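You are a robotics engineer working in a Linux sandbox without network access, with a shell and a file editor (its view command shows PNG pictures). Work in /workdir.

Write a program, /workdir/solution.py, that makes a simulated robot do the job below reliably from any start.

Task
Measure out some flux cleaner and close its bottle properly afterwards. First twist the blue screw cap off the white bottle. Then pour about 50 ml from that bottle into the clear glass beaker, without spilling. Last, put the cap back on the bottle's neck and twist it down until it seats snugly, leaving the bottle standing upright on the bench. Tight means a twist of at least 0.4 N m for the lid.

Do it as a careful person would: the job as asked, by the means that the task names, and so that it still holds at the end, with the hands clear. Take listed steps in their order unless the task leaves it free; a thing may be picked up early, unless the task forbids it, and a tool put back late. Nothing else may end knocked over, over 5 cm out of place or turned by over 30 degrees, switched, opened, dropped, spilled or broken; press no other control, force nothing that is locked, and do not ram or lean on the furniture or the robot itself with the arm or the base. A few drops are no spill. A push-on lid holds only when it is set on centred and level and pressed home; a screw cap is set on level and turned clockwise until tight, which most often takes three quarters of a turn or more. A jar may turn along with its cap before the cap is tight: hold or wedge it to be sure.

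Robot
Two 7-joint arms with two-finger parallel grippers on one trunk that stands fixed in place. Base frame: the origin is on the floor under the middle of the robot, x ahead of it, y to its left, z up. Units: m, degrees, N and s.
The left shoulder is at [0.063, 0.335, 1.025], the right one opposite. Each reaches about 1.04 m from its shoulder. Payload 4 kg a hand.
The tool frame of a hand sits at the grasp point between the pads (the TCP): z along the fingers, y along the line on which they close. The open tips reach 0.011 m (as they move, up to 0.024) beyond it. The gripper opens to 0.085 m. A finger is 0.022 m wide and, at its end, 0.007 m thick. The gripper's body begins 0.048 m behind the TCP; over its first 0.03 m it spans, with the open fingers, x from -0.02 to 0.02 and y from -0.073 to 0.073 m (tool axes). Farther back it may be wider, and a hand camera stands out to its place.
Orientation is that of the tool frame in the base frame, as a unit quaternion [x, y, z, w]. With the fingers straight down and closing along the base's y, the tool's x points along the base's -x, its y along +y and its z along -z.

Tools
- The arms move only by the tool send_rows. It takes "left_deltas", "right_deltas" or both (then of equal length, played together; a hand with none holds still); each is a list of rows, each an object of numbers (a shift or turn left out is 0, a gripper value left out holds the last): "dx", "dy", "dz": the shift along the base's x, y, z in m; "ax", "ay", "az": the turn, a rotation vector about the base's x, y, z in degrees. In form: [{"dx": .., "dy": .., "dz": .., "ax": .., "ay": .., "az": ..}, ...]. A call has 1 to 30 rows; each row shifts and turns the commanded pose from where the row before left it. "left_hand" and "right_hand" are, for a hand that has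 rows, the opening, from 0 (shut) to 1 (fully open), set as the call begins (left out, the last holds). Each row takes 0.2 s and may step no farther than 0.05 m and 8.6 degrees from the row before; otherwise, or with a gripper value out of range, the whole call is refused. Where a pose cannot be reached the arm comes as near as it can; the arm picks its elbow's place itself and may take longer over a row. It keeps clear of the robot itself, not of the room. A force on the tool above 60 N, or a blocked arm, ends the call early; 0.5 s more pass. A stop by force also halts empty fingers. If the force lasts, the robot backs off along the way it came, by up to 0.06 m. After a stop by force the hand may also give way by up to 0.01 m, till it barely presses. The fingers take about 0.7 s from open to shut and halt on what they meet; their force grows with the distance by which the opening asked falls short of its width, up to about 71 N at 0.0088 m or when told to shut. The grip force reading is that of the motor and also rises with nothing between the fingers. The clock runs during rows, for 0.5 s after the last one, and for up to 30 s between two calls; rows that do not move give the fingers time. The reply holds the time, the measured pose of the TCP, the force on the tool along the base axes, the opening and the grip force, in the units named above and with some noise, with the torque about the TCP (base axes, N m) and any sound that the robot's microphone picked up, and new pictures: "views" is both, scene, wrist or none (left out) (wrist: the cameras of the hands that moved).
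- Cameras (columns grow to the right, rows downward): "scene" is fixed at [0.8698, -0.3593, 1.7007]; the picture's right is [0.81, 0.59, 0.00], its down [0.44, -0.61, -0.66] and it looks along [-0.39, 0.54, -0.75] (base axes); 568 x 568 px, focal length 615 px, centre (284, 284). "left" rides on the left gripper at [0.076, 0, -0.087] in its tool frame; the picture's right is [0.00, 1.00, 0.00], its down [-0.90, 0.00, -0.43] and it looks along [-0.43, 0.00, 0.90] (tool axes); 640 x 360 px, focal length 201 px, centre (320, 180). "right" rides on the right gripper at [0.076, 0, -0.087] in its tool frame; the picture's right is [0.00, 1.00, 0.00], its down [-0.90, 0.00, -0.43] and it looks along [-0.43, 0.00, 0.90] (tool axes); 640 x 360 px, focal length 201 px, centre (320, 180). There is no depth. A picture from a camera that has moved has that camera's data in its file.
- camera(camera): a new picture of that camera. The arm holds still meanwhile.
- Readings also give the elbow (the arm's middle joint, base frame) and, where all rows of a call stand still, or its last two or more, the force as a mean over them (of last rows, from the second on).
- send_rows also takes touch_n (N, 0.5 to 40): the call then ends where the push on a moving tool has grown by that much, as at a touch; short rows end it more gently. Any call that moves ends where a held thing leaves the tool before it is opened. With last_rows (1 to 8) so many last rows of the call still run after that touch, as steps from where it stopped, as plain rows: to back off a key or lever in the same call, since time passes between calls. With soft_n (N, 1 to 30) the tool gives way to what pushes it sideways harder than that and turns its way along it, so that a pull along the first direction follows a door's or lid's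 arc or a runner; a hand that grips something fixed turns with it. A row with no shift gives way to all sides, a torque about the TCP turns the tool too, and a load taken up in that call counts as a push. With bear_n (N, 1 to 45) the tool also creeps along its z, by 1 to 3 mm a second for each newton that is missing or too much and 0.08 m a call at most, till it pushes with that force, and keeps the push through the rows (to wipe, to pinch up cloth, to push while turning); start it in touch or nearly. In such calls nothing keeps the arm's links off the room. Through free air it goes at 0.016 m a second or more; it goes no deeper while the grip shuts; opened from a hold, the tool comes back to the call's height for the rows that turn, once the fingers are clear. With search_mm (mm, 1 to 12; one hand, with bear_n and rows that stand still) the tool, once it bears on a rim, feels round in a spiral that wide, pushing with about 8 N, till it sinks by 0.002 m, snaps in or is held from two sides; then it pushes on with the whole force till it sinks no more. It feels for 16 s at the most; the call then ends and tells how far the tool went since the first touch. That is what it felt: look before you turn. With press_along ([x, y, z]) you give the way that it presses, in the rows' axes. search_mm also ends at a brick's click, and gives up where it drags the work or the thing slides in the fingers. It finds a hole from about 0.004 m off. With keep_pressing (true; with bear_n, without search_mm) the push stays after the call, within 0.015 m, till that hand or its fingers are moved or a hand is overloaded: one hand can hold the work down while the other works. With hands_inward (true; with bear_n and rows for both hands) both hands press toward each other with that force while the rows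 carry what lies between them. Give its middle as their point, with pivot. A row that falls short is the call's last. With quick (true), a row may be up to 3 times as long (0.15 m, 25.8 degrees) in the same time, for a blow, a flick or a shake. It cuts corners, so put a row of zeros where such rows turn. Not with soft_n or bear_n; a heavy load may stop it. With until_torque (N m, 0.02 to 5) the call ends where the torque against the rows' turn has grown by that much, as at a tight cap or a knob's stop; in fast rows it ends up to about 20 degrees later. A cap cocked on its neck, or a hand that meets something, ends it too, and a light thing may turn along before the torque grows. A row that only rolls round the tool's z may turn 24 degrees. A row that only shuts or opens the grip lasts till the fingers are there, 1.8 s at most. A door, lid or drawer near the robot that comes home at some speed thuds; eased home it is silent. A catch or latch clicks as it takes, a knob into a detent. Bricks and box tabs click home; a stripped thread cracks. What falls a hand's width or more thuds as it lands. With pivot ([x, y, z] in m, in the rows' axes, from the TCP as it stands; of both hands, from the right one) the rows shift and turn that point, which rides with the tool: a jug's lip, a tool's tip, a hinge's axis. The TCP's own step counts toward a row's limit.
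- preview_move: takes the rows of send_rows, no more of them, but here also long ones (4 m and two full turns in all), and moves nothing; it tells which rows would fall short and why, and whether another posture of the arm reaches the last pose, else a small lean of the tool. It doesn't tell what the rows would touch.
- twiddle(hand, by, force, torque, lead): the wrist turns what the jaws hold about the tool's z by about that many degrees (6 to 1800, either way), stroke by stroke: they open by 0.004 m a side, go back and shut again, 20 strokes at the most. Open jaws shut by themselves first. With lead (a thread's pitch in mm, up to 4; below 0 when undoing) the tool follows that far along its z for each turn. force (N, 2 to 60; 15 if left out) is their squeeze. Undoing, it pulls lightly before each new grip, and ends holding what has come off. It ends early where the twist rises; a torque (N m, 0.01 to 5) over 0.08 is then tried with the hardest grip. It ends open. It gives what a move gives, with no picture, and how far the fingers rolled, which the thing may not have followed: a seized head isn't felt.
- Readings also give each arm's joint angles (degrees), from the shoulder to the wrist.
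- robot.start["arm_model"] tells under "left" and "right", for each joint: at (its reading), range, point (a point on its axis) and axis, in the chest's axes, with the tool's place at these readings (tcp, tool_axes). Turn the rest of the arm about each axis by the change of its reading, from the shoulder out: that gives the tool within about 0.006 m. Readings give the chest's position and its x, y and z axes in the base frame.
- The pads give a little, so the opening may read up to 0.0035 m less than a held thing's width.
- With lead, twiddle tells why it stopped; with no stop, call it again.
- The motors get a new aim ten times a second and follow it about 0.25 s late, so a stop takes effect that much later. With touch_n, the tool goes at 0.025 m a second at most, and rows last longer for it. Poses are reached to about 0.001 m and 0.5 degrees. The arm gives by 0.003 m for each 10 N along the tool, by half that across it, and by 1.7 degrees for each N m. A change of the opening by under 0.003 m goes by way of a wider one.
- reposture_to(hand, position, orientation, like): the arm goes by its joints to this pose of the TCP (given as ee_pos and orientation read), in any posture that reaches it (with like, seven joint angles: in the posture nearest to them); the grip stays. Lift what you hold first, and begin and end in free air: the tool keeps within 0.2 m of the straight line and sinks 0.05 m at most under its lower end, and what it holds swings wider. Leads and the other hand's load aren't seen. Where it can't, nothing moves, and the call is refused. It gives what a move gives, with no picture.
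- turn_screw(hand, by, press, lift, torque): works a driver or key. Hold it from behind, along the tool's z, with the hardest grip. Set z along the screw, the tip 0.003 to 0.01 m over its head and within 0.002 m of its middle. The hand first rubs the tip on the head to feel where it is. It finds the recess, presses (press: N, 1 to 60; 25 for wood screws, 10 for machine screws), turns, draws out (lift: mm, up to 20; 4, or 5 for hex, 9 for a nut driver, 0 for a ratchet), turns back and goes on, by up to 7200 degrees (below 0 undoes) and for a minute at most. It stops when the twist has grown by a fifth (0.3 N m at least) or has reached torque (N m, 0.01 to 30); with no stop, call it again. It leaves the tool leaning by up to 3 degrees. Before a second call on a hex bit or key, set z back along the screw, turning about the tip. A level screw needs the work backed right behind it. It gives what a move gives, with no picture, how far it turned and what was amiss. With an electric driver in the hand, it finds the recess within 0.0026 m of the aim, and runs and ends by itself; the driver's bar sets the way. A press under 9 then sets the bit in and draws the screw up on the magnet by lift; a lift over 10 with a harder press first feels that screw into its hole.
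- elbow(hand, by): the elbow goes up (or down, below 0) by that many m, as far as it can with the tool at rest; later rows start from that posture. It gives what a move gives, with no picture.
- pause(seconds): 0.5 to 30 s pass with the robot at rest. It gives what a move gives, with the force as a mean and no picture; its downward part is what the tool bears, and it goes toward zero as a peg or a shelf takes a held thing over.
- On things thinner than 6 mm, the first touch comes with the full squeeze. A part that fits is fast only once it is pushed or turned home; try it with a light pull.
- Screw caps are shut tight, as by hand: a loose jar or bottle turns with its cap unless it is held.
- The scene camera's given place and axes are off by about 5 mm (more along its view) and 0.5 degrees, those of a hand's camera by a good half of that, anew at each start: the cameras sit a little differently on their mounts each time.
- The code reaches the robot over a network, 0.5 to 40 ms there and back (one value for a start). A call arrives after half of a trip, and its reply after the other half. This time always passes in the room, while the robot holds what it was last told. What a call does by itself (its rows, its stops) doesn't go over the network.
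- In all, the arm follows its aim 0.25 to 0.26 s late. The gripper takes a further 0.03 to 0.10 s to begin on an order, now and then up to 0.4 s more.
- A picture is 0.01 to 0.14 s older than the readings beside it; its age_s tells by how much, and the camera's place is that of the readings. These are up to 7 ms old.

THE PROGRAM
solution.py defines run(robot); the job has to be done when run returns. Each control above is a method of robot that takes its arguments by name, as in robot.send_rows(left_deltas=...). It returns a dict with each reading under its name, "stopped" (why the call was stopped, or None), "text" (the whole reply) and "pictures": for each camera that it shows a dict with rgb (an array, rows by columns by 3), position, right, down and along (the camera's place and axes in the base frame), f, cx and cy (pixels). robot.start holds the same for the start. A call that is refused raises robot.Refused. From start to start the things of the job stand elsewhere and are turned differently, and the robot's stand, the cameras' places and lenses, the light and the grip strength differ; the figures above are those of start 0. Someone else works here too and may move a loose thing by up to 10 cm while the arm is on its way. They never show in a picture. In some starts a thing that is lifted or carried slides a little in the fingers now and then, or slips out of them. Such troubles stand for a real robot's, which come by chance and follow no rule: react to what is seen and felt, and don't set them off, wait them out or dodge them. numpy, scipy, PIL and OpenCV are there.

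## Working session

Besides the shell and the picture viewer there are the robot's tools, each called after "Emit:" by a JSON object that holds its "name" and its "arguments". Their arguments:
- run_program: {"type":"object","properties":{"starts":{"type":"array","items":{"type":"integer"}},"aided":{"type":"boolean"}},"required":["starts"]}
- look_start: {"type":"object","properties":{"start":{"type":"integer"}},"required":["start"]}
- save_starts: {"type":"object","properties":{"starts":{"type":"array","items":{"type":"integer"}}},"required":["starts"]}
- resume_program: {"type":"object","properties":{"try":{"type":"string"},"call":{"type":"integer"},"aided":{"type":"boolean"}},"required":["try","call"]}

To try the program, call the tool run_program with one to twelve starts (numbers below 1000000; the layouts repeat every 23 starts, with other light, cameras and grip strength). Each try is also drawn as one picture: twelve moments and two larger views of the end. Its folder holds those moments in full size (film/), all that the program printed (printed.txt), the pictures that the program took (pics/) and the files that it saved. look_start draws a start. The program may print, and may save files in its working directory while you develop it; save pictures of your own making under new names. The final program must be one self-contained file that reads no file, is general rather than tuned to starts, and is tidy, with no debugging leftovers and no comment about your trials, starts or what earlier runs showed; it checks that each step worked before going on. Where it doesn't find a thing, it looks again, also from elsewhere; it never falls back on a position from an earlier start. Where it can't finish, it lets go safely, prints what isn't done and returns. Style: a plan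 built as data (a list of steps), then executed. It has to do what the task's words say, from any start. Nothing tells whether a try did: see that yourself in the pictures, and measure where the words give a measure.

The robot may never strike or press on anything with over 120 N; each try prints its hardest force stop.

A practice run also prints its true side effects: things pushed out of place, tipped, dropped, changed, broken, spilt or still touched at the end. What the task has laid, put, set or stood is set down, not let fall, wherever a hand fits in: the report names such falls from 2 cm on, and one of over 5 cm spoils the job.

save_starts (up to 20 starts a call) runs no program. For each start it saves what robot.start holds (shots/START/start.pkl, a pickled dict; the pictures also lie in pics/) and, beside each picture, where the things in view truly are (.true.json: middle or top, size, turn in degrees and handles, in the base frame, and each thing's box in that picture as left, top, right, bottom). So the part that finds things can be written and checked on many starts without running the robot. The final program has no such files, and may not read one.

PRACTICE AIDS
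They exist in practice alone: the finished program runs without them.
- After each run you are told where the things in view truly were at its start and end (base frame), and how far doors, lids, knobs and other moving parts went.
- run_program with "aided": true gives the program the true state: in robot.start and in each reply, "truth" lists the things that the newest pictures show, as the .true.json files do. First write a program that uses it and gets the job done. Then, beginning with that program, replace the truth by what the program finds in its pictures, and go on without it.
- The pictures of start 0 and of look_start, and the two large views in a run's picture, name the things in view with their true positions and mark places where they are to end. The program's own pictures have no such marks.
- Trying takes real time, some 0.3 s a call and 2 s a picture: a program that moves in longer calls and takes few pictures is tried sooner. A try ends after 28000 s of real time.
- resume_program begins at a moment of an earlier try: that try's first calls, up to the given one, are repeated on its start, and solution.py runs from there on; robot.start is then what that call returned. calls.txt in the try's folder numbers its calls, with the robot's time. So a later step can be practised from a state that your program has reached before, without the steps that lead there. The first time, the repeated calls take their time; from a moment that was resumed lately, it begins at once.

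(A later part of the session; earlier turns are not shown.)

```bash
cd /workdir && tail -40 runs/027_start113/log.txt; awk 'length>112' dev/core.py | head; wc -l dev/core.py
```

```text
    39 fit_held mouth [ 50.75  -0.11 -15.01] lean -10.0 roll 0.2 lift 0.0 q 0.35 err [ 2.03 -0.69 -5.89] gap 0.065
!!! TROUBLE 39 Slipped ('the bottle has slid too far in the fingers',) ['recover', 'take_bottle', 'check_hold'] [5.7, 43.1, -16.3, 99.9, -3.8, -40.1, 13.5] [16.4, -13.9, 7.0, 92.9, 24.0, 62.9, 147.3]
40 98.6 take_bottle/let_bottle_go pause  force [-0.18, 0.11, -2.47]  
41 100.2 take_bottle/let_bottle_go send_rows  stopped in row 5 (left hand): the force on the tool changed by as much as was asked; the commanded pose now lies on the row's line, as far along as the tool got 
42 102.7 take_bottle/let_bottle_go pause  force [-0.27, -0.24, -0.12]  
    44 choose_hands left
    47 fit_standing err [-0.85  1.43] q 0.39
    52 scan beaker_sign [801. -89.] err [ 0. -1.] strength 1.40
    55 fit_standing err [1.59 0.66] q 0.46
    59 fit_standing err [1.24 1.37] q 0.24
    62 reposture left like [ 30   5  -3  72   0 103 146] got [35.8, -15.6, 19.0, 93.6, 32.3, 65.7, 140.2]
    65 fit_mount [-0.93  1.27  2.18] q 0.43
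Traceback (most recent call last):
  File "solution.py", line 1411, in run
    try: _run(SPY)
         ~~~~^^^^^
  File "solution.py", line 1326, in run
    attempt(job, step)
    ~~~~~~~^^^^^^^^^^^
  File "solution.py", line 1313, in attempt
    job.recover()
    ~~~~~~~~~~~^^
  File "solution.py", line 1293, in recover
    self.take_bottle()
    ~~~~~~~~~~~~~~~~^^
  File "solution.py", line 893, in take_bottle
    self.find_bottle_again()
    ~~~~~~~~~~~~~~~~~~~~~~^^
  File "solution.py", line 777, in find_bottle_again
    self.go_to_lookout()
    ~~~~~~~~~~~~~~~~~~^^
  File "solution.py", line 762, in go_to_lookout
    self.calibrate(hand)
    ~~~~~~~~~~~~~~^^^^^^
  File "solution.py", line 729, in calibrate
    first = View(start['pictures'][hand]).moved(pose.inverse()).placed(view.place, view.axes)
                 ~~~~~~~~~~~~~~~~~^^^^^^
KeyError: 'right'

END 141.7
1329 dev/core.py
```

```bash
cd /workdir && sed -n 1,480p dev/core.py
```

```text
"""Uncap the flux cleaner, pour 50 ml into the beaker, and screw the cap back on.

One hand, the holder, grips the bottle from the side throughout. The other, the
capper, twists the cap off, keeps it during the pour and screws it on again.
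Things are found by fitting their outlines to the pictures. The liquid is poured
in doses, and its level in the beaker is read after each. A bottle that slides in
the fingers is gripped afresh, and one that falls over while capped is stood up.
"""
import copy
import itertools
from typing import NamedTuple

import cv2
import numpy as np
from scipy.ndimage import maximum_filter
from scipy.spatial.transform import Rotation

# The job.
TARGET_ML, DOSE_ML, SHORT_ML, OVER_ML = 50.0, 30.0, 3.5, 7.0
TIGHT_NM = 0.7

# The things; heights count from a thing's foot.
BENCH = 0.9
BODY_R, BODY_H, NECK_R, RING_H, MOUTH_H = 0.034, 0.115, 0.0141, 0.15, 0.168
CAP_R, CAP_LOW, CAP_MID, CAP_TOP = 0.0168, 0.155, 0.163, 0.1706
BEAKER_R, BEAKER_H = 0.0348, 0.094
LIQUID_R, LIQUID_FLOOR = 0.0333, 0.0015
SPRAY_R, SPRAY_H = 0.065, 0.23

# The liquid: a bottle of this weight begins to pour at this tilt.
FULL_N, FULL_TILT, ML_PER_DEGREE, N_PER_ML = 2.44, 80.7, 15.2, 0.00775

# How the bottle is held and carried.
GRIP_H, GRIP_PITCH, LEAN_RANGE = 0.088, 12.0, 18.0
LOW, HIGH = 0.05, 0.115
VIEW_TILT, VIEW_BACK, WORK_TILT = 60.0, 0.072, 22.0

# Grips (height, lean) on a fallen bottle: those that can stand it up, and those that can only move it.
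STANDING_GRIPS = [(0.098, lean) for lean in (-40, -30, -20, -10, 0)]
MOVING_GRIPS = [(0.06, 12), (0.06, 25), (0.025, 42), (0.022, 56)]

# The cap: the fingers' opening round it, and its height over its seat when just off the thread.
CAP_OPENING, CAP_LOOSE = 0.62, 0.003

# The robot. HAND covers a hand with balls (x, y, z, radius) in its tool frame.
UP = np.array([0.0, 0.0, 1.0])
SIDE = {'left': 1, 'right': -1}
OTHER = {'left': 'right', 'right': 'left'}
SHOULDER = {hand: np.array([0.06, 0.335 * side, 1.025]) for hand, side in SIDE.items()}
LOOKOUTS = [(0.54, 0.15, 1.22, 10), (0.56, 0.25, 1.26, 0), (0.46, 0.13, 1.34, 0)]
UPPER_ARM, FOREARM, WRIST = 0.4208, 0.3143, 0.3095
EMPTY_GAP, FINGER_TIP = 0.012, 0.0213
HAND = np.array(
    [(0, side * y, z, r) for side in (-1, 1) for y, z, r in (
        (0.048, 0, 0.014), (0.056, -0.03, 0.017), (0.055, -0.06, 0.02), (0.04, -0.085, 0.026))]
    + [(0, 0, -0.085, 0.036), (0, 0, -0.125, 0.042), (-0.028, 0, -0.115, 0.03),
       (0.085, 0, -0.105, 0.025), (0.055, 0.025, -0.165, 0.025), (0.055, -0.025, -0.165, 0.025)]
    + [(0, 0, z, 0.048) for z in (-0.17, -0.215, -0.26, -0.31)])


class Trouble(Exception):
    """A step did not work."""


class FellShort(Trouble):
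    """An arm did not get to its pose."""


class Slipped(Trouble):
    """The bottle is no longer held well enough to go on."""


# ---------------------------------------------------------------- geometry

class Pose(NamedTuple):
    p: np.ndarray
    R: Rotation

    def point(self, local):
        return self.p + self.R.apply(local)

    def shifted(self, by):
        return Pose(self.p + by, self.R)

    def inverse(self):
        return Pose(-self.R.inv().apply(self.p), self.R.inv())


def unit(v):
    return v / np.linalg.norm(v, axis=-1, keepdims=True)


def flat(yaw):
    return np.stack([np.cos(np.radians(yaw)), np.sin(np.radians(yaw)), np.zeros_like(yaw)], -1)


def heading(v):
    return np.degrees(np.arctan2(v[1], v[0]))


def turn(axis, degrees):
    return Rotation.from_rotvec(np.asarray(axis) * np.radians(degrees))


def facing(y, z):
    """The tool's orientation with the fingers along z, closing as nearly along y as can be."""
    y = unit(y - z * (y @ z))
    return Rotation.from_matrix(np.c_[np.cross(y, z), y, z])


def distance(a, b):
    return np.linalg.norm(a - b)


# ---------------------------------------------------------------- seeing

class View:
    """A picture, its camera, and the layers in which outlines are sought."""

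    def __init__(self, picture):
        self.place = np.array(picture['position'])
        self.axes = np.array([picture['right'], picture['down'], picture['along']])
        self.f = picture['f']
        self.centre = np.array([picture['cx'], picture['cy']]) - 0.5
        rgb = np.asarray(picture['rgb'], np.float32)
        light = rgb.mean(2)
        white = np.maximum(np.median(rgb[light >= np.median(light)], axis=0), 1)
        red, green, blue = np.moveaxis(rgb / white, 2, 0)
        grey = light / white.mean()
        self.layers = {'grey': grey, 'blue': blue - red, 'ring': 0.6 * (blue - red - grey),
                       'tint': np.log((blue + 0.05) / ((red + green) / 2 + 0.05))}
        self.blurred = {}

    def placed(self, place, axes):
        view = copy.copy(self)
        view.place, view.axes = place, axes
        return view

    def moved(self, pose):
        """This view in the frame in which its own frame has the given pose."""
        return self.placed(pose.point(self.place), pose.R.apply(self.axes))

    def pixels(self, points):
        local = (points - self.place) @ self.axes.T
        return self.centre + self.f * local[..., :2] / np.maximum(local[..., 2:], 1e-3)

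    def shows(self, points):
        return (abs(self.pixels(points) - self.centre) < self.centre).all(-1)

    def read(self, layer, pixels, blur):
        if (layer, blur) not in self.blurred:
            self.blurred[layer, blur] = cv2.GaussianBlur(self.layers[layer], (0, 0), blur)
        return cv2.remap(self.blurred[layer, blur], pixels.astype(np.float32), None,
                         cv2.INTER_LINEAR, borderMode=cv2.BORDER_REPLICATE)

    def fill(self, layer, lines, low, high):
        """How far, from 0 to 1, the layer lies between low and high along the lines."""
        value = self.read(layer, self.pixels(lines), 0.8)
        return np.clip((value - low) / (high - low), 0, 1) * self.shows(lines)

    def across(self, layer, lines, width, at):
        """The layer beside the lines; +1 is inside an outline that runs anticlockwise."""
        pixels = self.pixels(lines)
        middle, step = (pixels[:, 1:] + pixels[:, :-1]) / 2, np.diff(pixels, axis=1)
        normal = step[..., ::-1] * [1, -1] / (np.linalg.norm(step, axis=-1, keepdims=True) + 1e-9)
        return [self.read(layer, middle + k * width * normal, 0.6 * width) for k in at]

    def edge(self, layer, lines, width):
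        inner, outer = self.across(layer, lines, width, (1, -1))
        return (inner - outer) / np.sqrt(abs(inner - outer) + 0.08)

    def groove(self, lines, width):
        """How clearly a dark line runs along the lines, from -1 to 1."""
        inner, middle, outer = self.across('grey', lines, width, (1, 0, -1))
        depth = (inner + outer) / 2 - abs(inner - outer) / 4 - middle
        return np.tanh(depth / (0.035 * (inner + outer) + 0.01))


class Lathe:
    """Outlines, as a view sees them, of a round thing in many trial poses at once."""

    def __init__(self, view, feet, axes=UP):
        self.foot, self.axis = feet[:, None], np.broadcast_to(axes, feet.shape)[:, None]
        towards = view.place - self.foot
        self.height = (towards * self.axis).sum(-1, keepdims=True)
        level = towards - self.height * self.axis
        self.range = np.linalg.norm(level, axis=-1, keepdims=True) + 1e-9
        self.front = level / self.range
        self.right = np.cross(self.axis, self.front)

    def arc(self, h, r, start, end, pieces):
        """Part of a circle; angle 0 is on the side that looks lowest."""
        angle = np.radians(np.linspace(start, end, pieces + 1))[:, None]
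        low = np.sign(self.height - h) * self.front
        return self.foot + h * self.axis + r * (np.cos(angle) * low + np.sin(angle) * self.right)

    def flanks(self, h0, r0, h1, r1, pieces):
        """The right and the left outline of a cone."""
        h, r = np.linspace(h0, h1, pieces + 1)[:, None], np.linspace(r0, r1, pieces + 1)[:, None]
        cos = np.clip((r + (r1 - r0) / (h1 - h0) * (self.height - h)) / self.range, -1, 1)
        middle = self.foot + h * self.axis + r * cos * self.front
        aside = r * np.sqrt(1 - cos * cos) * self.right
        return middle + aside, (middle - aside)[:, ::-1]


def search(mark, guess, spread, widths, draws=1500):
    """The values within guess +- spread with the best mark, going from blurred to sharp."""
    rng = np.random.default_rng(0)
    guess, spread = np.asarray(guess, float), np.asarray(spread, float)
    pool = np.vstack([guess, guess + spread * rng.uniform(-1, 1, (draws, len(spread)))])
    for width in widths:
        marks = mark(pool, width)
        for _ in range(8):
            best = np.argsort(-marks)[:30]
            pool, marks = pool[best], marks[best]
            a, b, c = pool[rng.integers(30, size=(3, 200))]
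            stir = 0.008 * width * spread * rng.normal(size=a.shape) * rng.random((200, 1))
            young = np.clip(a + 0.8 * (b - c) + stir, guess - spread, guess + spread)
            pool, marks = np.vstack([pool, young]), np.r_[marks, mark(young, width)]
    return pool[marks.argmax()], marks.max()


def mean_of(marks):
    return np.hstack(marks).mean(1)


def fit_mount(views):
    """How far a hand's camera sits from its given place, told by the open finger pads."""
    y = 0.0425
    pad = [np.linspace([-0.011, y, -0.024], [-0.011, y, 0.0072], 15),
           np.linspace([-0.008, y, 0.0102], [0.007, y, 0.0102], 9),
           np.linspace([0.0088, y + 0.001, 0.0091], [0.0088, y + 0.005, 0.0091], 6)]
    lines = [line[::-1] for line in pad] + [line * [1, -1, 1] for line in pad]

    def mark(shifts, width):
        return -mean_of([view.edge('grey', line - shifts[:, None], width)
                         for view in views for line in lines])
    return search(mark, [0, 0, 0], [0.012] * 3, (3, 1.5, 1), 600)


def body_marks(view, lathe, width, near):
    """The blue ring under the neck, the shoulder, and the body's outline from near or far."""
    if near:
        body = lathe.arc(0.116, 0.0338, 55, 100, 6), lathe.arc(0.116, 0.0338, -100, -55, 6)
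    else:
        body = lathe.flanks(0.098, BODY_R, BODY_H, BODY_R, 6)
    sides = lathe.flanks(0.122, 0.0309, 0.143, 0.017, 8) + body
    return ([view.edge('ring', lathe.arc(RING_H, 0.0167, -80, 80, 20), width)]
            + [view.edge('grey', side, width) for side in sides])


def neck_marks(view, lathe, width):
    return [-view.edge('ring', lathe.arc(0.1518, NECK_R, -80, 80, 20), width),
            -view.edge('grey', lathe.arc(0.1674, 0.0126, 0, 360, 24), width)]


def cap_marks(view, lathe, width):
    """The cap seen from the side."""
    lines = (lathe.arc(CAP_TOP, 0.0165, 100, 260, 16), lathe.arc(CAP_LOW, 0.0165, -70, 70, 14),
             *lathe.flanks(0.1565, CAP_R, 0.169, CAP_R, 8))
    return [view.edge('blue', line, width) for line in lines]


def fit_standing(view, foot, spread, capped):
    """The foot of the bottle that stands on the bench, and the mark of that fit."""
    def mark(feet, width):
        lathe = Lathe(view, feet)
        top = cap_marks if capped else neck_marks
        return mean_of(body_marks(view, lathe, width, False) + top(view, lathe, width))
    return search(mark, foot, [spread, spread, 0.001], (4, 2, 1), 3000)


def leaning(lean, roll):
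    """The bottle's axis in the holder's tool frame."""
    lean, roll = np.radians(lean), np.radians(roll)
    return unit(np.stack([np.cos(lean), roll, np.sin(lean)], -1))


def fit_held(view, capped, play=0.0):
    """The held bottle's mouth, lean, roll and the cap's height over its seat; and the mark."""
    def mark(trial, width):
        axes = leaning(trial[:, 3], trial[:, 4])
        feet = trial[:, :3] - RING_H * axes
        top = cap_marks if capped else neck_marks
        return mean_of(body_marks(view, Lathe(view, feet, axes), width, True)
                       + top(view, Lathe(view, feet + trial[:, 5:] * axes, axes), width))
    rough, _ = search(mark, [0.046, 0, -0.014, -GRIP_PITCH, 0, 0.45 * play],
                      [0.024, 0.003, 0.028, LEAN_RANGE, 1.5, 0.55 * play], (6, 3, 1.5), 4000)
    best, quality = search(mark, rough, [0.0008, 0.0005, 0.0015, 10, 1, 0.1 * play], (1.5, 1), 2500)
    return best[:3] + (MOUTH_H - RING_H) * leaning(*best[3:5]), *best[3:], quality


def fit_cap_lift(view, seat):
    """How high the cap that the capper holds is over that seat, and the mark of that fit."""
    def mark(lifts, width):
        return mean_of(cap_marks(view, Lathe(view, seat + (CAP_MID - lifts) * UP, -UP), width))
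    (lift,), quality = search(mark, [0.008], [0.008], (3, 1.5), 200)
    return lift, quality


def bottle_sign(view, feet):
    """How much each place looks like a blue cap on a white body."""
    lathe = Lathe(view, feet)
    cap = view.fill('blue', lathe.arc(0.165, 0.009, 0, 360, 6), 0, 0.25).mean(1)
    around = view.fill('blue', lathe.arc(0.165, 0.032, 60, 300, 8), 0, 0.25).mean(1)
    body = np.hstack([lathe.arc(h, r, -50, 50, 3)
                      for h, r in ((0.13, 0.026), (BODY_H, BODY_R), (0.1, BODY_R), (0.03, BODY_R))])
    white = view.fill('grey', body, 0.6, 0.9) * (1 - view.fill('blue', body, 0, 0.25))
    return cap * white.mean(1) ** 2 * (1 - 0.6 * around)


def outline_mark(views, feet, axes, width):
    """How well the capped bottle's outline fits in the views, whichever way it points."""
    def mark(view):
        lathe = Lathe(view, feet, axes)
        body, shoulder, cap = ([view.edge(layer, side, width).mean(1) for side in lathe.flanks(*cone)]
                               for layer, cone in (('grey', (0.008, BODY_R, BODY_H, BODY_R, 8)),
                                                   ('grey', (0.122, 0.0309, 0.143, 0.017, 3)),
                                                   ('blue', (0.1565, CAP_R, 0.169, CAP_R, 2))))
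        return np.minimum(*body) / 2 + sum(shoulder + cap) / 8
    return sum(map(mark, views)) / len(views)


def fit_lying(views, mouth, yaw, spread, swing):
    """The mouth and the heading of the bottle that lies on the bench, and the mark of that fit."""
    def mark(trial, width):
        axes = flat(trial[:, 2])
        middles = np.insert(trial[:, :2], 2, BENCH + BODY_R, axis=1)
        return outline_mark(views, middles - MOUTH_H / 2 * axes, axes, width)
    middle = mouth - MOUTH_H / 2 * flat(yaw)
    (x, y, yaw), _ = search(mark, [*middle[:2], yaw], [spread, spread, swing], (8, 5), 30000)
    fits = [search(mark, [x, y, yaw + about], [0.03, 0.03, 20], (5, 3, 2)) for about in (0, 180)]
    (x, y, yaw), quality = max(fits, key=lambda fit: fit[1])
    return np.array([x, y, BENCH + BODY_R]) + MOUTH_H / 2 * flat(yaw), yaw, quality


def rim_mark(view, feet, width):
    return np.maximum(view.groove(Lathe(view, feet).arc(BEAKER_H, BEAKER_R, 0, 360, 28), width), -0.3).mean(1)


def beaker_sign(view, feet, width=2.0):
    """How much each place looks like the beaker's dark rim over the dark ring in its floor."""
    ring = Lathe(view, feet).arc(0, 0.0245, 0, 360, 16)
    floor = np.maximum(view.groove(ring, 1.3 * width), -0.3).mean(1)
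    rim = rim_mark(view, feet, width)
    return 0.4 * rim + 0.2 * floor + 0.4 * np.minimum(rim, floor + 0.15)


def spray_sign(view, feet):
    """How much each place looks like the spray bottle's blue shoulder under its orange collar."""
    shoulder, collar = (feet[:, None] + np.linspace(*heights, 6)[:, None] * UP
                        for heights in ((0.09, 0.148), (0.162, 0.178)))
    return view.fill('blue', shoulder, 0, 0.25).mean(1) * view.fill('blue', collar, -0.05, -0.3).mean(1)


def bare_sign(view, feet):
    """How plain and empty the bench looks round each place."""
    lathe = Lathe(view, feet)
    rings = np.hstack([lathe.arc(0, r, 0, 360, 18) for r in (0.012, 0.03, 0.048, 0.066)])
    grey = view.read('grey', view.pixels(rings), 0.8)
    return np.exp(-np.ptp(grey, axis=1) / (0.25 * grey.mean(1) + 0.01)) * view.shows(rings).all(1)


def scan(views, sign, shun=()):
    """The place on the bench where the views together show the sign best, and their sum there."""
    x, y = np.arange(0.45, 1.3, 0.003), np.arange(-0.5, 0.55, 0.003)
    grid = np.stack(np.broadcast_arrays(x[:, None], y, BENCH), -1)
    charts = [np.concatenate([sign(view, rows.reshape(-1, 3)) for rows in np.array_split(grid, 12)])
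              .reshape(grid.shape[:2]).clip(0) for view in views]
    total = sum(maximum_filter(chart, 9) for chart in charts)
    for place in shun:
        total[np.linalg.norm(grid - place, axis=-1) < 0.04] = 0
    best = np.unravel_index((total + 0.2 * sum(charts) * (total > 0)).argmax(), total.shape)
    return grid[best], total[best]


class Gauge:
    """Reads the beaker's level against a close view of it while it was empty."""
    HEIGHTS = np.arange(0.0035, 0.045, 0.0001)

    def __init__(self, view, foot):
        self.foot = foot
        steady, self.clear = self.steady(view)
        self.offset = foot - steady
        self.empty = self.profile(view, foot)

    def steady(self, view):
        """The foot, shifted across the line of sight till the rim fits this view."""
        across = np.array([unit(np.cross(self.foot - view.place, UP)), UP])
        shift, quality = search(lambda trial, width: rim_mark(view, self.foot + trial @ across, width),
                                [0, 0], [0.003, 0.003], (2, 1.5), 200)
        return self.foot + shift @ across, quality

    def profile(self, view, foot):
        lines = Lathe(view, foot + self.HEIGHTS[:, None] * UP).arc(0, LIQUID_R, 0, 360, 90)
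        inner, outer = view.across('tint', lines, 2, (1, -1))
        return np.tanh((inner - outer) / 0.05).mean(1)

    def in_place(self, view):
        return self.steady(view)[1] > 0.6 * self.clear

    def millilitres(self, view):
        """What the beaker holds, or None if no tinted surface shows."""
        rise = self.profile(view, self.steady(view)[0] + self.offset) - self.empty
        if rise.max() < 0.2:
            return None
        level = np.average(self.HEIGHTS, weights=np.maximum(rise - 0.75 * rise.max(), 0))
        return np.pi * LIQUID_R ** 2 * (level - LIQUID_FLOOR) * 1e6


# ---------------------------------------------------------------- planning

class Hold:
    """How the bottle lies in the holder's tool frame, and the hand's poses that follow from it."""

    def __init__(self, mouth=None, lean=-GRIP_PITCH):
        self.lean, self.axis = lean, leaning(lean, 0.0)
        self.mouth = self.axis * (MOUTH_H - GRIP_H) - 0.002 * UP if mouth is None else mouth

    def is_firm(self):
        """Whether the pads lie well on the straight part of the body."""
        below_mouth = self.mouth @ self.axis
        outwards = (self.mouth - below_mouth * self.axis)[2]
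        return (MOUTH_H - below_mouth < BODY_H - 0.007 and outwards < 0.009
                and abs(self.lean + GRIP_PITCH) < 13)

    def pose(self, mouth, yaw, tilt=0.0):
        fingers = turn(flat(yaw - 90), self.lean).apply(flat(yaw))
        R = turn(flat(yaw), tilt) * facing(flat(yaw - 90), fingers)
        return Pose(mouth - R.apply(self.mouth), R)

    def upright(self, foot, yaw, up=0.0):
        return self.pose(np.r_[foot[:2], BENCH + MOUTH_H + up], yaw)

    def approach(self, foot, yaw):
        """The way to a standing bottle: high behind it, level behind it, and round it."""
        at = self.upright(foot, yaw)
        return [at.shifted(-0.11 * flat(yaw) + 0.145 * UP), at.shifted(-0.08 * flat(yaw) + 0.017 * UP), at]

    def pouring(self, beaker, yaw, side, tilt, back=0.0, up=0.0):
        """The lip over the beaker, as low as the rim and the things on the bench allow."""
        forward, cos, sin = flat(yaw - 90 * side), np.cos(np.radians(tilt)), np.sin(np.radians(tilt))
        height = (BODY_R - NECK_R) * sin + max(BEAKER_H + 0.005 + 0.045 * cos, LOW + MOUTH_H * cos)
        lip = np.r_[beaker[:2], BENCH + height + up] - 0.007 * forward - (0.008 + back) * flat(yaw)
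        return self.pose(lip - NECK_R * (forward * cos - UP * sin), yaw, side * tilt)

    def lying(self, mouth, yaw, roll):
        """The hand over a bottle that lies with its neck towards yaw, rolled about it."""
        R = turn(flat(yaw), roll) * turn(flat(yaw + 90), 90) * self.pose(mouth, yaw).R
        return Pose(mouth - R.apply(self.mouth), R)

    def balls(self, pose):
        middles = self.mouth - np.outer([0.012, 0.055, 0.085, 0.115, 0.145], self.axis)
        return np.vstack([hand_balls(pose), np.c_[pose.point(middles), [0.018, 0.036, 0.036, 0.036, 0.04]]])

    def capping(self, pose, above):
        """The capper's pose on the bottle's axis, closing the same way as the holder."""
        axis = pose.R.apply(self.axis)
        return Pose(pose.point(self.mouth) + above * axis, facing(pose.R.apply([0, -1, 0]), -axis))


def hand_balls(pose):
    return np.c_[pose.point(HAND[:, :3]), HAND[:, 3]]


def strain(hand, pose):
    """The cost of a pose for an arm with its elbow up: 0 is easy, infinite is out of reach."""
    fingers = pose.R.apply(UP)
    wrist = pose.p - WRIST * fingers - SHOULDER[hand]
    reach, out = np.linalg.norm(wrist), unit(wrist)
    if not 0.27 < reach < 0.722:
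        return np.inf
    along = (UPPER_ARM ** 2 - FOREARM ** 2 + reach ** 2) / (2 * reach)
    elbow = along * out + np.sqrt(UPPER_ARM ** 2 - along ** 2) * unit(UP - out * out[2])
    bend = np.degrees(np.arccos(np.clip(unit(wrist - elbow) @ fingers, -1, 1)))
    if bend > 110:
        return np.inf
    return (max(0, reach - 0.66, 0.33 - reach) / 0.05) ** 2 + (max(0, bend - 85) / 25) ** 2
```

```bash
cd /workdir && sed -n 480,920p dev/core.py
```

```text
def crowding(balls, things):
    """The cost of the balls' nearness to things that stand about as (foot, radius, height)."""
    balls, gap = np.vstack(balls), np.inf
    for foot, radius, height in things:
        aside = np.linalg.norm(balls[:, :2] - foot[:2], axis=1) - radius
        above = balls[:, 2] - BENCH - height
        apart = np.where((aside > 0) & (above > 0), np.hypot(aside, above), np.maximum(aside, above))
        gap = min(gap, (apart - balls[:, 3]).min())
    return np.inf if gap < 0.006 else (max(0, 0.05 - gap) / 0.015) ** 2


def cheapest(options):
    return min(options, key=lambda option: option[0])


def plan_grasp(hand, hold, foot, things):
    """The cost and the yaw of the best way to the standing bottle."""
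    def option(off):
        yaw = heading(foot - SHOULDER[hand]) + off
        high, near, at = hold.approach(foot, yaw)
        poses = [high, near, at, at.shifted(HIGH * UP), near.shifted((at.p - near.p) / 2),
                 near.shifted((high.p - near.p) / 3)]
        return (max(strain(hand, pose) for pose in poses) + (off / 40) ** 2
                + crowding([hand_balls(pose) for pose in poses], things)), yaw
    return cheapest(option(off) for off in range(-75, 76, 5))


def plan_place(hand, hold, foot, things):
    """The place nearest to that foot at which the held bottle can be put down, and the yaw."""
    def option(place):
        cost, yaw = plan_grasp(hand, hold, place, things)
        return cost + crowding([np.r_[place[:2], BENCH + 0.05, BODY_R]], things), (place, yaw)
    for away in (0, 0.015, 0.03, 0.05, 0.08, 0.11):
        angles = range(0, 360, 30) if away else [0]
        cost, best = cheapest(option(foot + away * flat(angle)) for angle in angles)
        if cost < np.inf:
            return best
    raise Trouble('there is no free place for the bottle')


def plan_pour(hand, hold, beaker, things):
    """The cost, the yaw and the side of the best way to pour."""
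    def option(off, side):
        yaw = heading(beaker - SHOULDER[hand]) + off
        poses = [hold.pouring(beaker, yaw, side, tilt, VIEW_BACK, HIGH - LOW) for tilt in (0, 30, VIEW_TILT)]
        poses += [hold.pouring(beaker, yaw, side, *how) for how in ((VIEW_TILT, VIEW_BACK), (72,), (88,))]
        return (max(strain(hand, pose) for pose in poses) + (off / 40) ** 2 + 0.5 * (side != SIDE[hand])
                + crowding([hold.balls(pose) for pose in poses], things)), (yaw, side)
    return cheapest(option(off, side) for off in range(-60, 61, 10) for side in (1, -1))


def plan_work(hand, hold, things):
    """The cost, the mouth's place and the yaw at which the capper best reaches the cap."""
    side, tilt = SIDE[hand], np.radians(WORK_TILT)

    def option(x, y, off):
        mouth = np.array([x, side * y, BENCH + 0.07 + MOUTH_H * np.cos(tilt) + BODY_R * np.sin(tilt)])
        yaw = heading(mouth - SHOULDER[hand]) + side * off
        pose = hold.pose(mouth, yaw, side * WORK_TILT)
        return (strain(hand, pose) + strain(OTHER[hand], hold.capping(pose, 0.06)) + (off / 40) ** 2
                + ((0.7 - x) / 0.04) ** 2 + crowding([hold.balls(pose)], things)), (mouth, yaw)
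    return cheapest(option(x, y, off) for x in (0.58, 0.62, 0.66, 0.68, 0.7)
                    for y in np.arange(-0.3, 0.11, 0.05) for off in (-30, -15, 0, 15))


def drawn_back(pose):
    return pose.shifted(pose.R.apply(-0.07 * UP) + 0.04 * UP)


def swung_up(hand, pose):
    """The pose with the whole arm raised about its shoulder and drawn in a little."""
    yaw = heading(pose.p - SHOULDER[hand])
    swing = turn(flat(yaw - 90), 25)
    return Pose(SHOULDER[hand] + swing.apply(pose.p - SHOULDER[hand]) - 0.1 * flat(yaw), swing * pose.R)


def plan_lying(hand, hold, mouth, yaw, things):
    """The cost and the roll of the best way down to a lying bottle."""
    def option(roll):
        at = hold.lying(mouth, yaw, roll)
        cost = max(strain(hand, at), strain(hand, drawn_back(at))) + (roll / 16) ** 2
        if cost < np.inf:
            cost += crowding([hand_balls(at), hand_balls(drawn_back(at))], things)
        return cost, roll
    return cheapest(option(roll) for roll in range(-24, 25, 8))


def plan_rescue(mouth, yaw, things, grips):
    """The cost, the hand, the hold and the roll with which a lying bottle is best gripped."""
    def option(hand, height, lean):
        hold = Hold(leaning(lean, 0.0) * (MOUTH_H - height) + 0.005 * UP, lean)
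        cost, roll = plan_lying(hand, hold, mouth, yaw, things)
        return cost + ((lean + GRIP_PITCH) / 20) ** 2, (hand, hold, roll)
    return cheapest(option(hand, *grip) for hand in SIDE for grip in grips)


def likeliest_spot(guess, misses):
    """Where between the fingers the cap's middle most likely is, given where it is not."""
    spots = guess + np.mgrid[-20:21, -8:9].reshape(2, -1).T * 0.0002
    odds = np.exp(-0.5 * (((spots - guess) / [0.001, 0.0004]) ** 2).sum(1))
    for miss in misses:
        odds *= 1 - 0.8 * np.exp(-0.5 * (np.linalg.norm(spots - miss, axis=1) / 0.0008) ** 4)
    return spots[odds.argmax()]


def side_posture(hand, yaw):
    """Joint angles, roughly, of an arm that grips from the side with its elbow up."""
    return [-SIDE[hand] * yaw - 15, 30, -20, 115, 0, -40, 15]


def top_posture(hand, pose):
    """Joint angles, roughly, of an arm that grips from above with its elbow up."""
    yaw = heading(pose.p - SHOULDER[hand])
    camera = heading(turn(UP, -yaw).apply(pose.R.apply([1, 0, 0])))
    return [-SIDE[hand] * yaw, 30, 0, 70, 0, 30, -SIDE[hand] * camera]


def lookout(hand, x, y, z, inward):
    """A pose over the front of the bench from which the hand's camera sees all of it."""
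    side = SIDE[hand]
    R = turn(UP, -side * inward) * turn([0, 1, 0], -44) * Rotation.from_quat([0, 1, 0, 0])
    return Pose(np.array([x, side * y, z]), R)


# ---------------------------------------------------------------- moving

class Arms:
    """The robot's controls, with each move checked."""

    def __init__(self, robot):
        self.robot, self.now, self.mounts = robot, robot.start, {}

    def call(self, control, **arguments):
        self.now = getattr(self.robot, control)(**arguments)
        return self.now

    def pose(self, hand):
        return Pose(np.array(self.now[hand + '_ee_pos']), Rotation.from_quat(self.now[hand + '_orientation']))

    def gap(self, hand):
        return self.now[hand + '_finger_gap']

    def wrist(self, hand):
        return self.now[hand + '_joint angles'][6]

    def weigh(self, hand, seconds):
        return -self.call('pause', seconds=seconds)[hand + '_mean force'][2]

    def scene(self):
        return View(self.robot.camera(camera='scene')['pictures']['scene'])

    def look(self, hand):
        """A new view from the hand's camera, in that hand's tool frame."""
        self.call('pause', seconds=0.5)
        view = View(self.robot.camera(camera=hand)['pictures'][hand])
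        if hand in self.mounts:
            return view.placed(*self.mounts[hand])
        return view.moved(self.pose(hand).inverse())

    def look_out(self, hand):
        """A new view from the hand's camera, in the base frame."""
        return self.look(hand).moved(self.pose(hand))

    def grip(self, hand, opening):
        self.call('send_rows', **{hand + '_deltas': [{}] * 4, hand + '_hand': opening})

    def play(self, hand, poses, step, angle, batch=30, **options):
        """Send the hand through the poses, checking its hold after each batch of rows; gives any stop."""
        rows, last, gap = [], self.pose(hand), self.gap(hand)
        for pose in poses:
            shift, spin = pose.p - last.p, np.degrees((pose.R * last.R.inv()).as_rotvec())
            count = int(max(np.linalg.norm(shift) / step, np.linalg.norm(spin) / angle)) + 1
            row = dict(zip(('dx', 'dy', 'dz', 'ax', 'ay', 'az'), (np.r_[shift, spin] / count).tolist()))
            rows, last = rows + [row] * count, pose
        for first in range(0, len(rows), batch):
            stop = self.call('send_rows', **{hand + '_deltas': rows[first:first + batch]}, **options)['stopped']
            if self.gap(hand) < gap - 0.005 or 'left the tool' in (stop or ''):
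                raise Slipped(f'what the {hand} hand held has slipped')
            if stop:
                return stop
        return None

    def move(self, hand, poses, step=0.02, angle=4.0, batch=30):
        """Go through the poses, and make up for any give that the arm had at the outset."""
        wanted = poses[-1]
        for way, near in ((poses, 0.002), ([wanted], 0.008)):
            stop = self.play(hand, way, step, angle, batch)
            if stop:
                raise Trouble(stop)
            reached = self.pose(hand)
            if distance(reached.p, wanted.p) < near and (reached.R * wanted.R.inv()).magnitude() < 8 * near:
                return
        raise FellShort(f'the {hand} hand fell short of its pose')

    def feel(self, hand, pose, force, step=0.003):
        """Go slowly towards the pose; tells whether the hand touched something on the way."""
        return self.play(hand, [pose], step, 2.0, touch_n=force) is not None

    def reposture(self, hand, pose, like):
        stop = self.call('reposture_to', hand=hand, position=pose.p.tolist(),
                         orientation=pose.R.as_quat().tolist(), like=like)['stopped']
        if stop:
            raise Trouble(stop)

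    def raise_elbow(self, hand):
        """Bring a sagging elbow up again, which keeps the wrist off its limits."""
        if abs(self.now[hand + '_joint angles'][2]) > 40:
            self.call('elbow', hand=hand, by=0.2)

    def roll_to(self, hand, wrist):
        """Roll the hand about its fingers till its last joint reads so."""
        pose = self.pose(hand)
        angles = np.linspace(0, SIDE[hand] * (wrist - self.wrist(hand)), 5)[1:]
        self.move(hand, [Pose(pose.p, pose.R * turn(UP, angle)) for angle in angles], angle=8.0)


# ---------------------------------------------------------------- the job

class Job:
    def __init__(self, robot):
        self.arms = Arms(robot)
        self.holder = self.capper = None
        self.bottle = self.beaker = self.spray = None    # their feet on the bench
        self.yaw = None                                  # of the holder, where the bottle stood
        self.hold = self.neck = Hold()                   # the bottle in the holder
        self.cap = None                                  # the cap's middle in the capper
        self.free_wrist = None                           # the capper's last joint before twisting
        self.repostured = set()                          # arms that have left their first posture
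        self.lookouts = itertools.cycle(LOOKOUTS)
        self.gauge = None
        self.poured = 0.0                                # ml in the beaker
        self.onset = None                                # the tilt at which pouring began
        self.holding = self.has_cap = self.opened = False
        self.capped = True

    # Finding things.

    def things(self, with_beaker=True):
        tall = [] if self.spray is None else [(self.spray, SPRAY_R, SPRAY_H)]
        return tall + [(self.beaker, BEAKER_R + 0.008, BEAKER_H + 0.002)] * with_beaker

    def all_views(self):
        return [self.arms.scene()] + [self.arms.look_out(hand) for hand in SIDE]

    def calibrate(self, hand):
        start = self.arms.robot.start
        pose = Pose(np.array(start[hand + '_ee_pos']), Rotation.from_quat(start[hand + '_orientation']))
        view = self.arms.look(hand)
        first = View(start['pictures'][hand]).moved(pose.inverse()).placed(view.place, view.axes)
        shift, quality = fit_mount([first, view])
        self.arms.mounts[hand] = view.place + shift * (quality > 0.2), view.axes

    def spot_bottle(self, views):
        foot, strength = scan(views, bottle_sign)
        if strength > 0.55:
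            self.bottle = foot
        return strength > 0.55

    def spot_beaker(self, views, shun=(), least=0.4):
        foot, strength = scan(views, beaker_sign, shun)
        if strength > least:
            self.beaker = foot
        return strength > least

    def beaker_has_moved(self):
        before = self.beaker
        return self.spot_beaker(self.all_views(), least=0.8) and distance(before, self.beaker) > 0.025

    def spot_spray(self, views):
        foot, strength = scan(views, spray_sign)
        if strength > 0.8:
            self.spray = foot

    def go_to_lookout(self):
        """Bring both hands' cameras over the bench, each time to another place."""
        where = next(self.lookouts)
        for hand in SIDE:
            if hand in self.repostured:
                self.park(hand)
            self.arms.move(hand, [lookout(hand, *where)], 0.04, 8.0)
            if hand not in self.arms.mounts:
                self.calibrate(hand)

    def survey(self):
        arms, views = self.arms, [View(self.arms.robot.start['pictures']['scene'])]
        for _ in LOOKOUTS:
            self.go_to_lookout()
            views = (views or [arms.scene()]) + [arms.look_out(hand) for hand in SIDE]
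            if self.spot_bottle(views) and self.spot_beaker(views):
                return self.spot_spray(views)
            views = []
        raise Trouble('the bottle or the beaker is not to be seen')

    def find_bottle_again(self):
        """Look over the bench for the capped bottle, and stand it up if it has fallen over."""
        for _ in range(7):
            self.go_to_lookout()
            views = self.all_views()
            self.spot_spray(views)
            self.spot_beaker(views, least=0.8)
            foot, standing = search(lambda feet, width: outline_mark(views, feet, UP, width),
                                    scan(views, bottle_sign)[0], [0.02, 0.02, 0], (5, 3, 2))
            mouth, yaw, lying = fit_lying(views, self.bottle, 0, 0.4, 200)
            if lying > max(standing, 0.24):
                self.rescue(mouth, yaw, views)
            elif standing > 0.16:
                self.bottle = foot
                return
        raise Trouble('the bottle is not seen standing upright')

    def see_standing(self, spread):
        """Find the bottle near where it is thought to stand; gives how far off it was."""
        foot, quality = fit_standing(self.arms.look_out(self.holder), self.bottle, spread, self.capped)
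        if quality < 0.25:
            return np.inf
        off, self.bottle = distance(foot[:2], self.bottle[:2]), np.r_[foot[:2], BENCH]
        return off

    def holds_body(self):
        return abs(self.arms.gap(self.holder) - 2 * BODY_R) < 0.0055

    def see_held(self, view=None, play=0.0):
        """Find how the bottle lies in the fingers now; gives the cap's height over its seat."""
        for _ in range(2):
            mouth, lean, _, lift, quality = fit_held(view or self.arms.look(self.holder), self.capped, play)
            if quality > 0.22:
                break
            view = None
        if quality <= 0.22 or not self.holds_body():
            raise Slipped('the bottle has slipped in the fingers')
        self.hold, self.neck = Hold(mouth * [1, 0, 1], lean), Hold(mouth, lean)
        return lift

    def check_cap(self):
        if self.arms.gap(self.capper) < 0.028:
            raise Slipped('the cap has slipped out of the fingers')

    def cap_seat(self):
        """Where the middle of the seated cap would be, in the capper's tool frame."""
        seat = self.arms.pose(self.holder).point(self.neck.mouth + (CAP_MID - MOUTH_H) * self.neck.axis)
        return self.arms.pose(self.capper).inverse().point(seat)

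    def see_cap(self):
        """Find how deep in the fingers the cap is that touches the bottle; gives its lift."""
        view = self.arms.look_out(self.holder).moved(self.arms.pose(self.capper).inverse())
        seat = np.r_[self.cap[:2], self.cap_seat()[2]]
        lift, quality = fit_cap_lift(view, seat)
        if quality < 0.07:
            return np.inf
        self.cap = seat - lift * UP
        return lift

    # Taking the bottle and putting it down.

    def choose_hands(self):
        def cost(hand):
            return (plan_grasp(hand, Hold(), self.bottle, self.things())[0]
                    + plan_pour(hand, Hold(), self.beaker, self.things(False))[0]
                    + plan_work(hand, Hold(), self.things())[0]
                    - 3 * (hand == self.holder))
        if self.holder is None or not self.opened:
            self.holder = min(SIDE, key=cost)
        self.capper = OTHER[self.holder]

    def park(self, hand):
        pose = lookout(hand, 0.47, 0.38, 1.27, -20)
        if hand in self.repostured:
            self.arms.reposture(hand, pose, self.arms.robot.start[hand + '_joint angles'])
            self.repostured.remove(hand)
        elif distance(self.arms.pose(hand).p, pose.p) > 0.01:
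            if self.holding and distance(self.arms.pose(hand).p, self.over_mouth(0).p) < 0.045:
                if not self.has_cap:
                    self.arms.grip(hand, CAP_OPENING)
                self.lift_capper()
            self.arms.move(hand, [pose], 0.025, 6.0)

    def reach_for_bottle(self):
        """Bring the open fingers round the bottle; False if things are not as they were seen."""
        arms, hand = self.arms, self.holder
        cost, self.yaw = plan_grasp(hand, Hold(), self.bottle, self.things())
        if cost == np.inf:
            return False
        high = Hold().approach(self.bottle, self.yaw)[0]
        if hand in self.repostured:
            arms.move(hand, [high])
        else:
            arms.reposture(hand, high, side_posture(hand, self.yaw))
            self.repostured.add(hand)
        if self.see_standing(0.04) > 0.03 or self.beaker_has_moved():
            return False
        arms.move(hand, [Hold().approach(self.bottle, self.yaw)[1]])
        if self.see_standing(0.02) < 0.015:
            arms.move(hand, Hold().approach(self.bottle, self.yaw)[1:], 0.012)
            if self.see_standing(0.012) < 0.006:
                arms.move(hand, Hold().approach(self.bottle, self.yaw)[2:], 0.005)
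                return True
        self.back_away()
        return False

    def back_away(self):
        near = self.arms.pose(self.holder).shifted(-0.08 * flat(self.yaw) + 0.017 * UP)
        high = Hold().approach(self.bottle, self.yaw)[0]
        self.arms.move(self.holder, [near, Pose(np.r_[near.p[:2], high.p[2]], high.R)], 0.015)

    def take_bottle(self):
        arms = self.arms
        for _ in range(6):
            self.choose_hands()
            if not self.has_cap:
                self.park(self.capper)
            if not self.reach_for_bottle():
                if self.capped:
                    self.find_bottle_again()
                else:
                    self.spot_beaker(self.all_views(), least=0.8)
                continue
            arms.grip(self.holder, 0.0)
            self.holding = True
            try:
                if arms.play(self.holder, [arms.pose(self.holder).shifted(0.04 * UP)], 0.008, 2.0):
                    raise Slipped('the bottle did not lift freely')
                self.check_hold()
                return
            except Slipped:
                self.let_bottle_go()
        raise Trouble('the bottle could not be gripped')

    def check_hold(self, view=None):
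        self.see_held(view)
        if not self.hold.is_firm():
            raise Slipped('the bottle has slid too far in the fingers')

    def open_holder(self):
        self.arms.grip(self.holder, 1.0)
        self.holding = False

    def let_bottle_go(self):
        """Lower the bottle till the bench bears it, open the fingers and back away."""
        arms, hand = self.arms, self.holder
        for _ in range(4):
```

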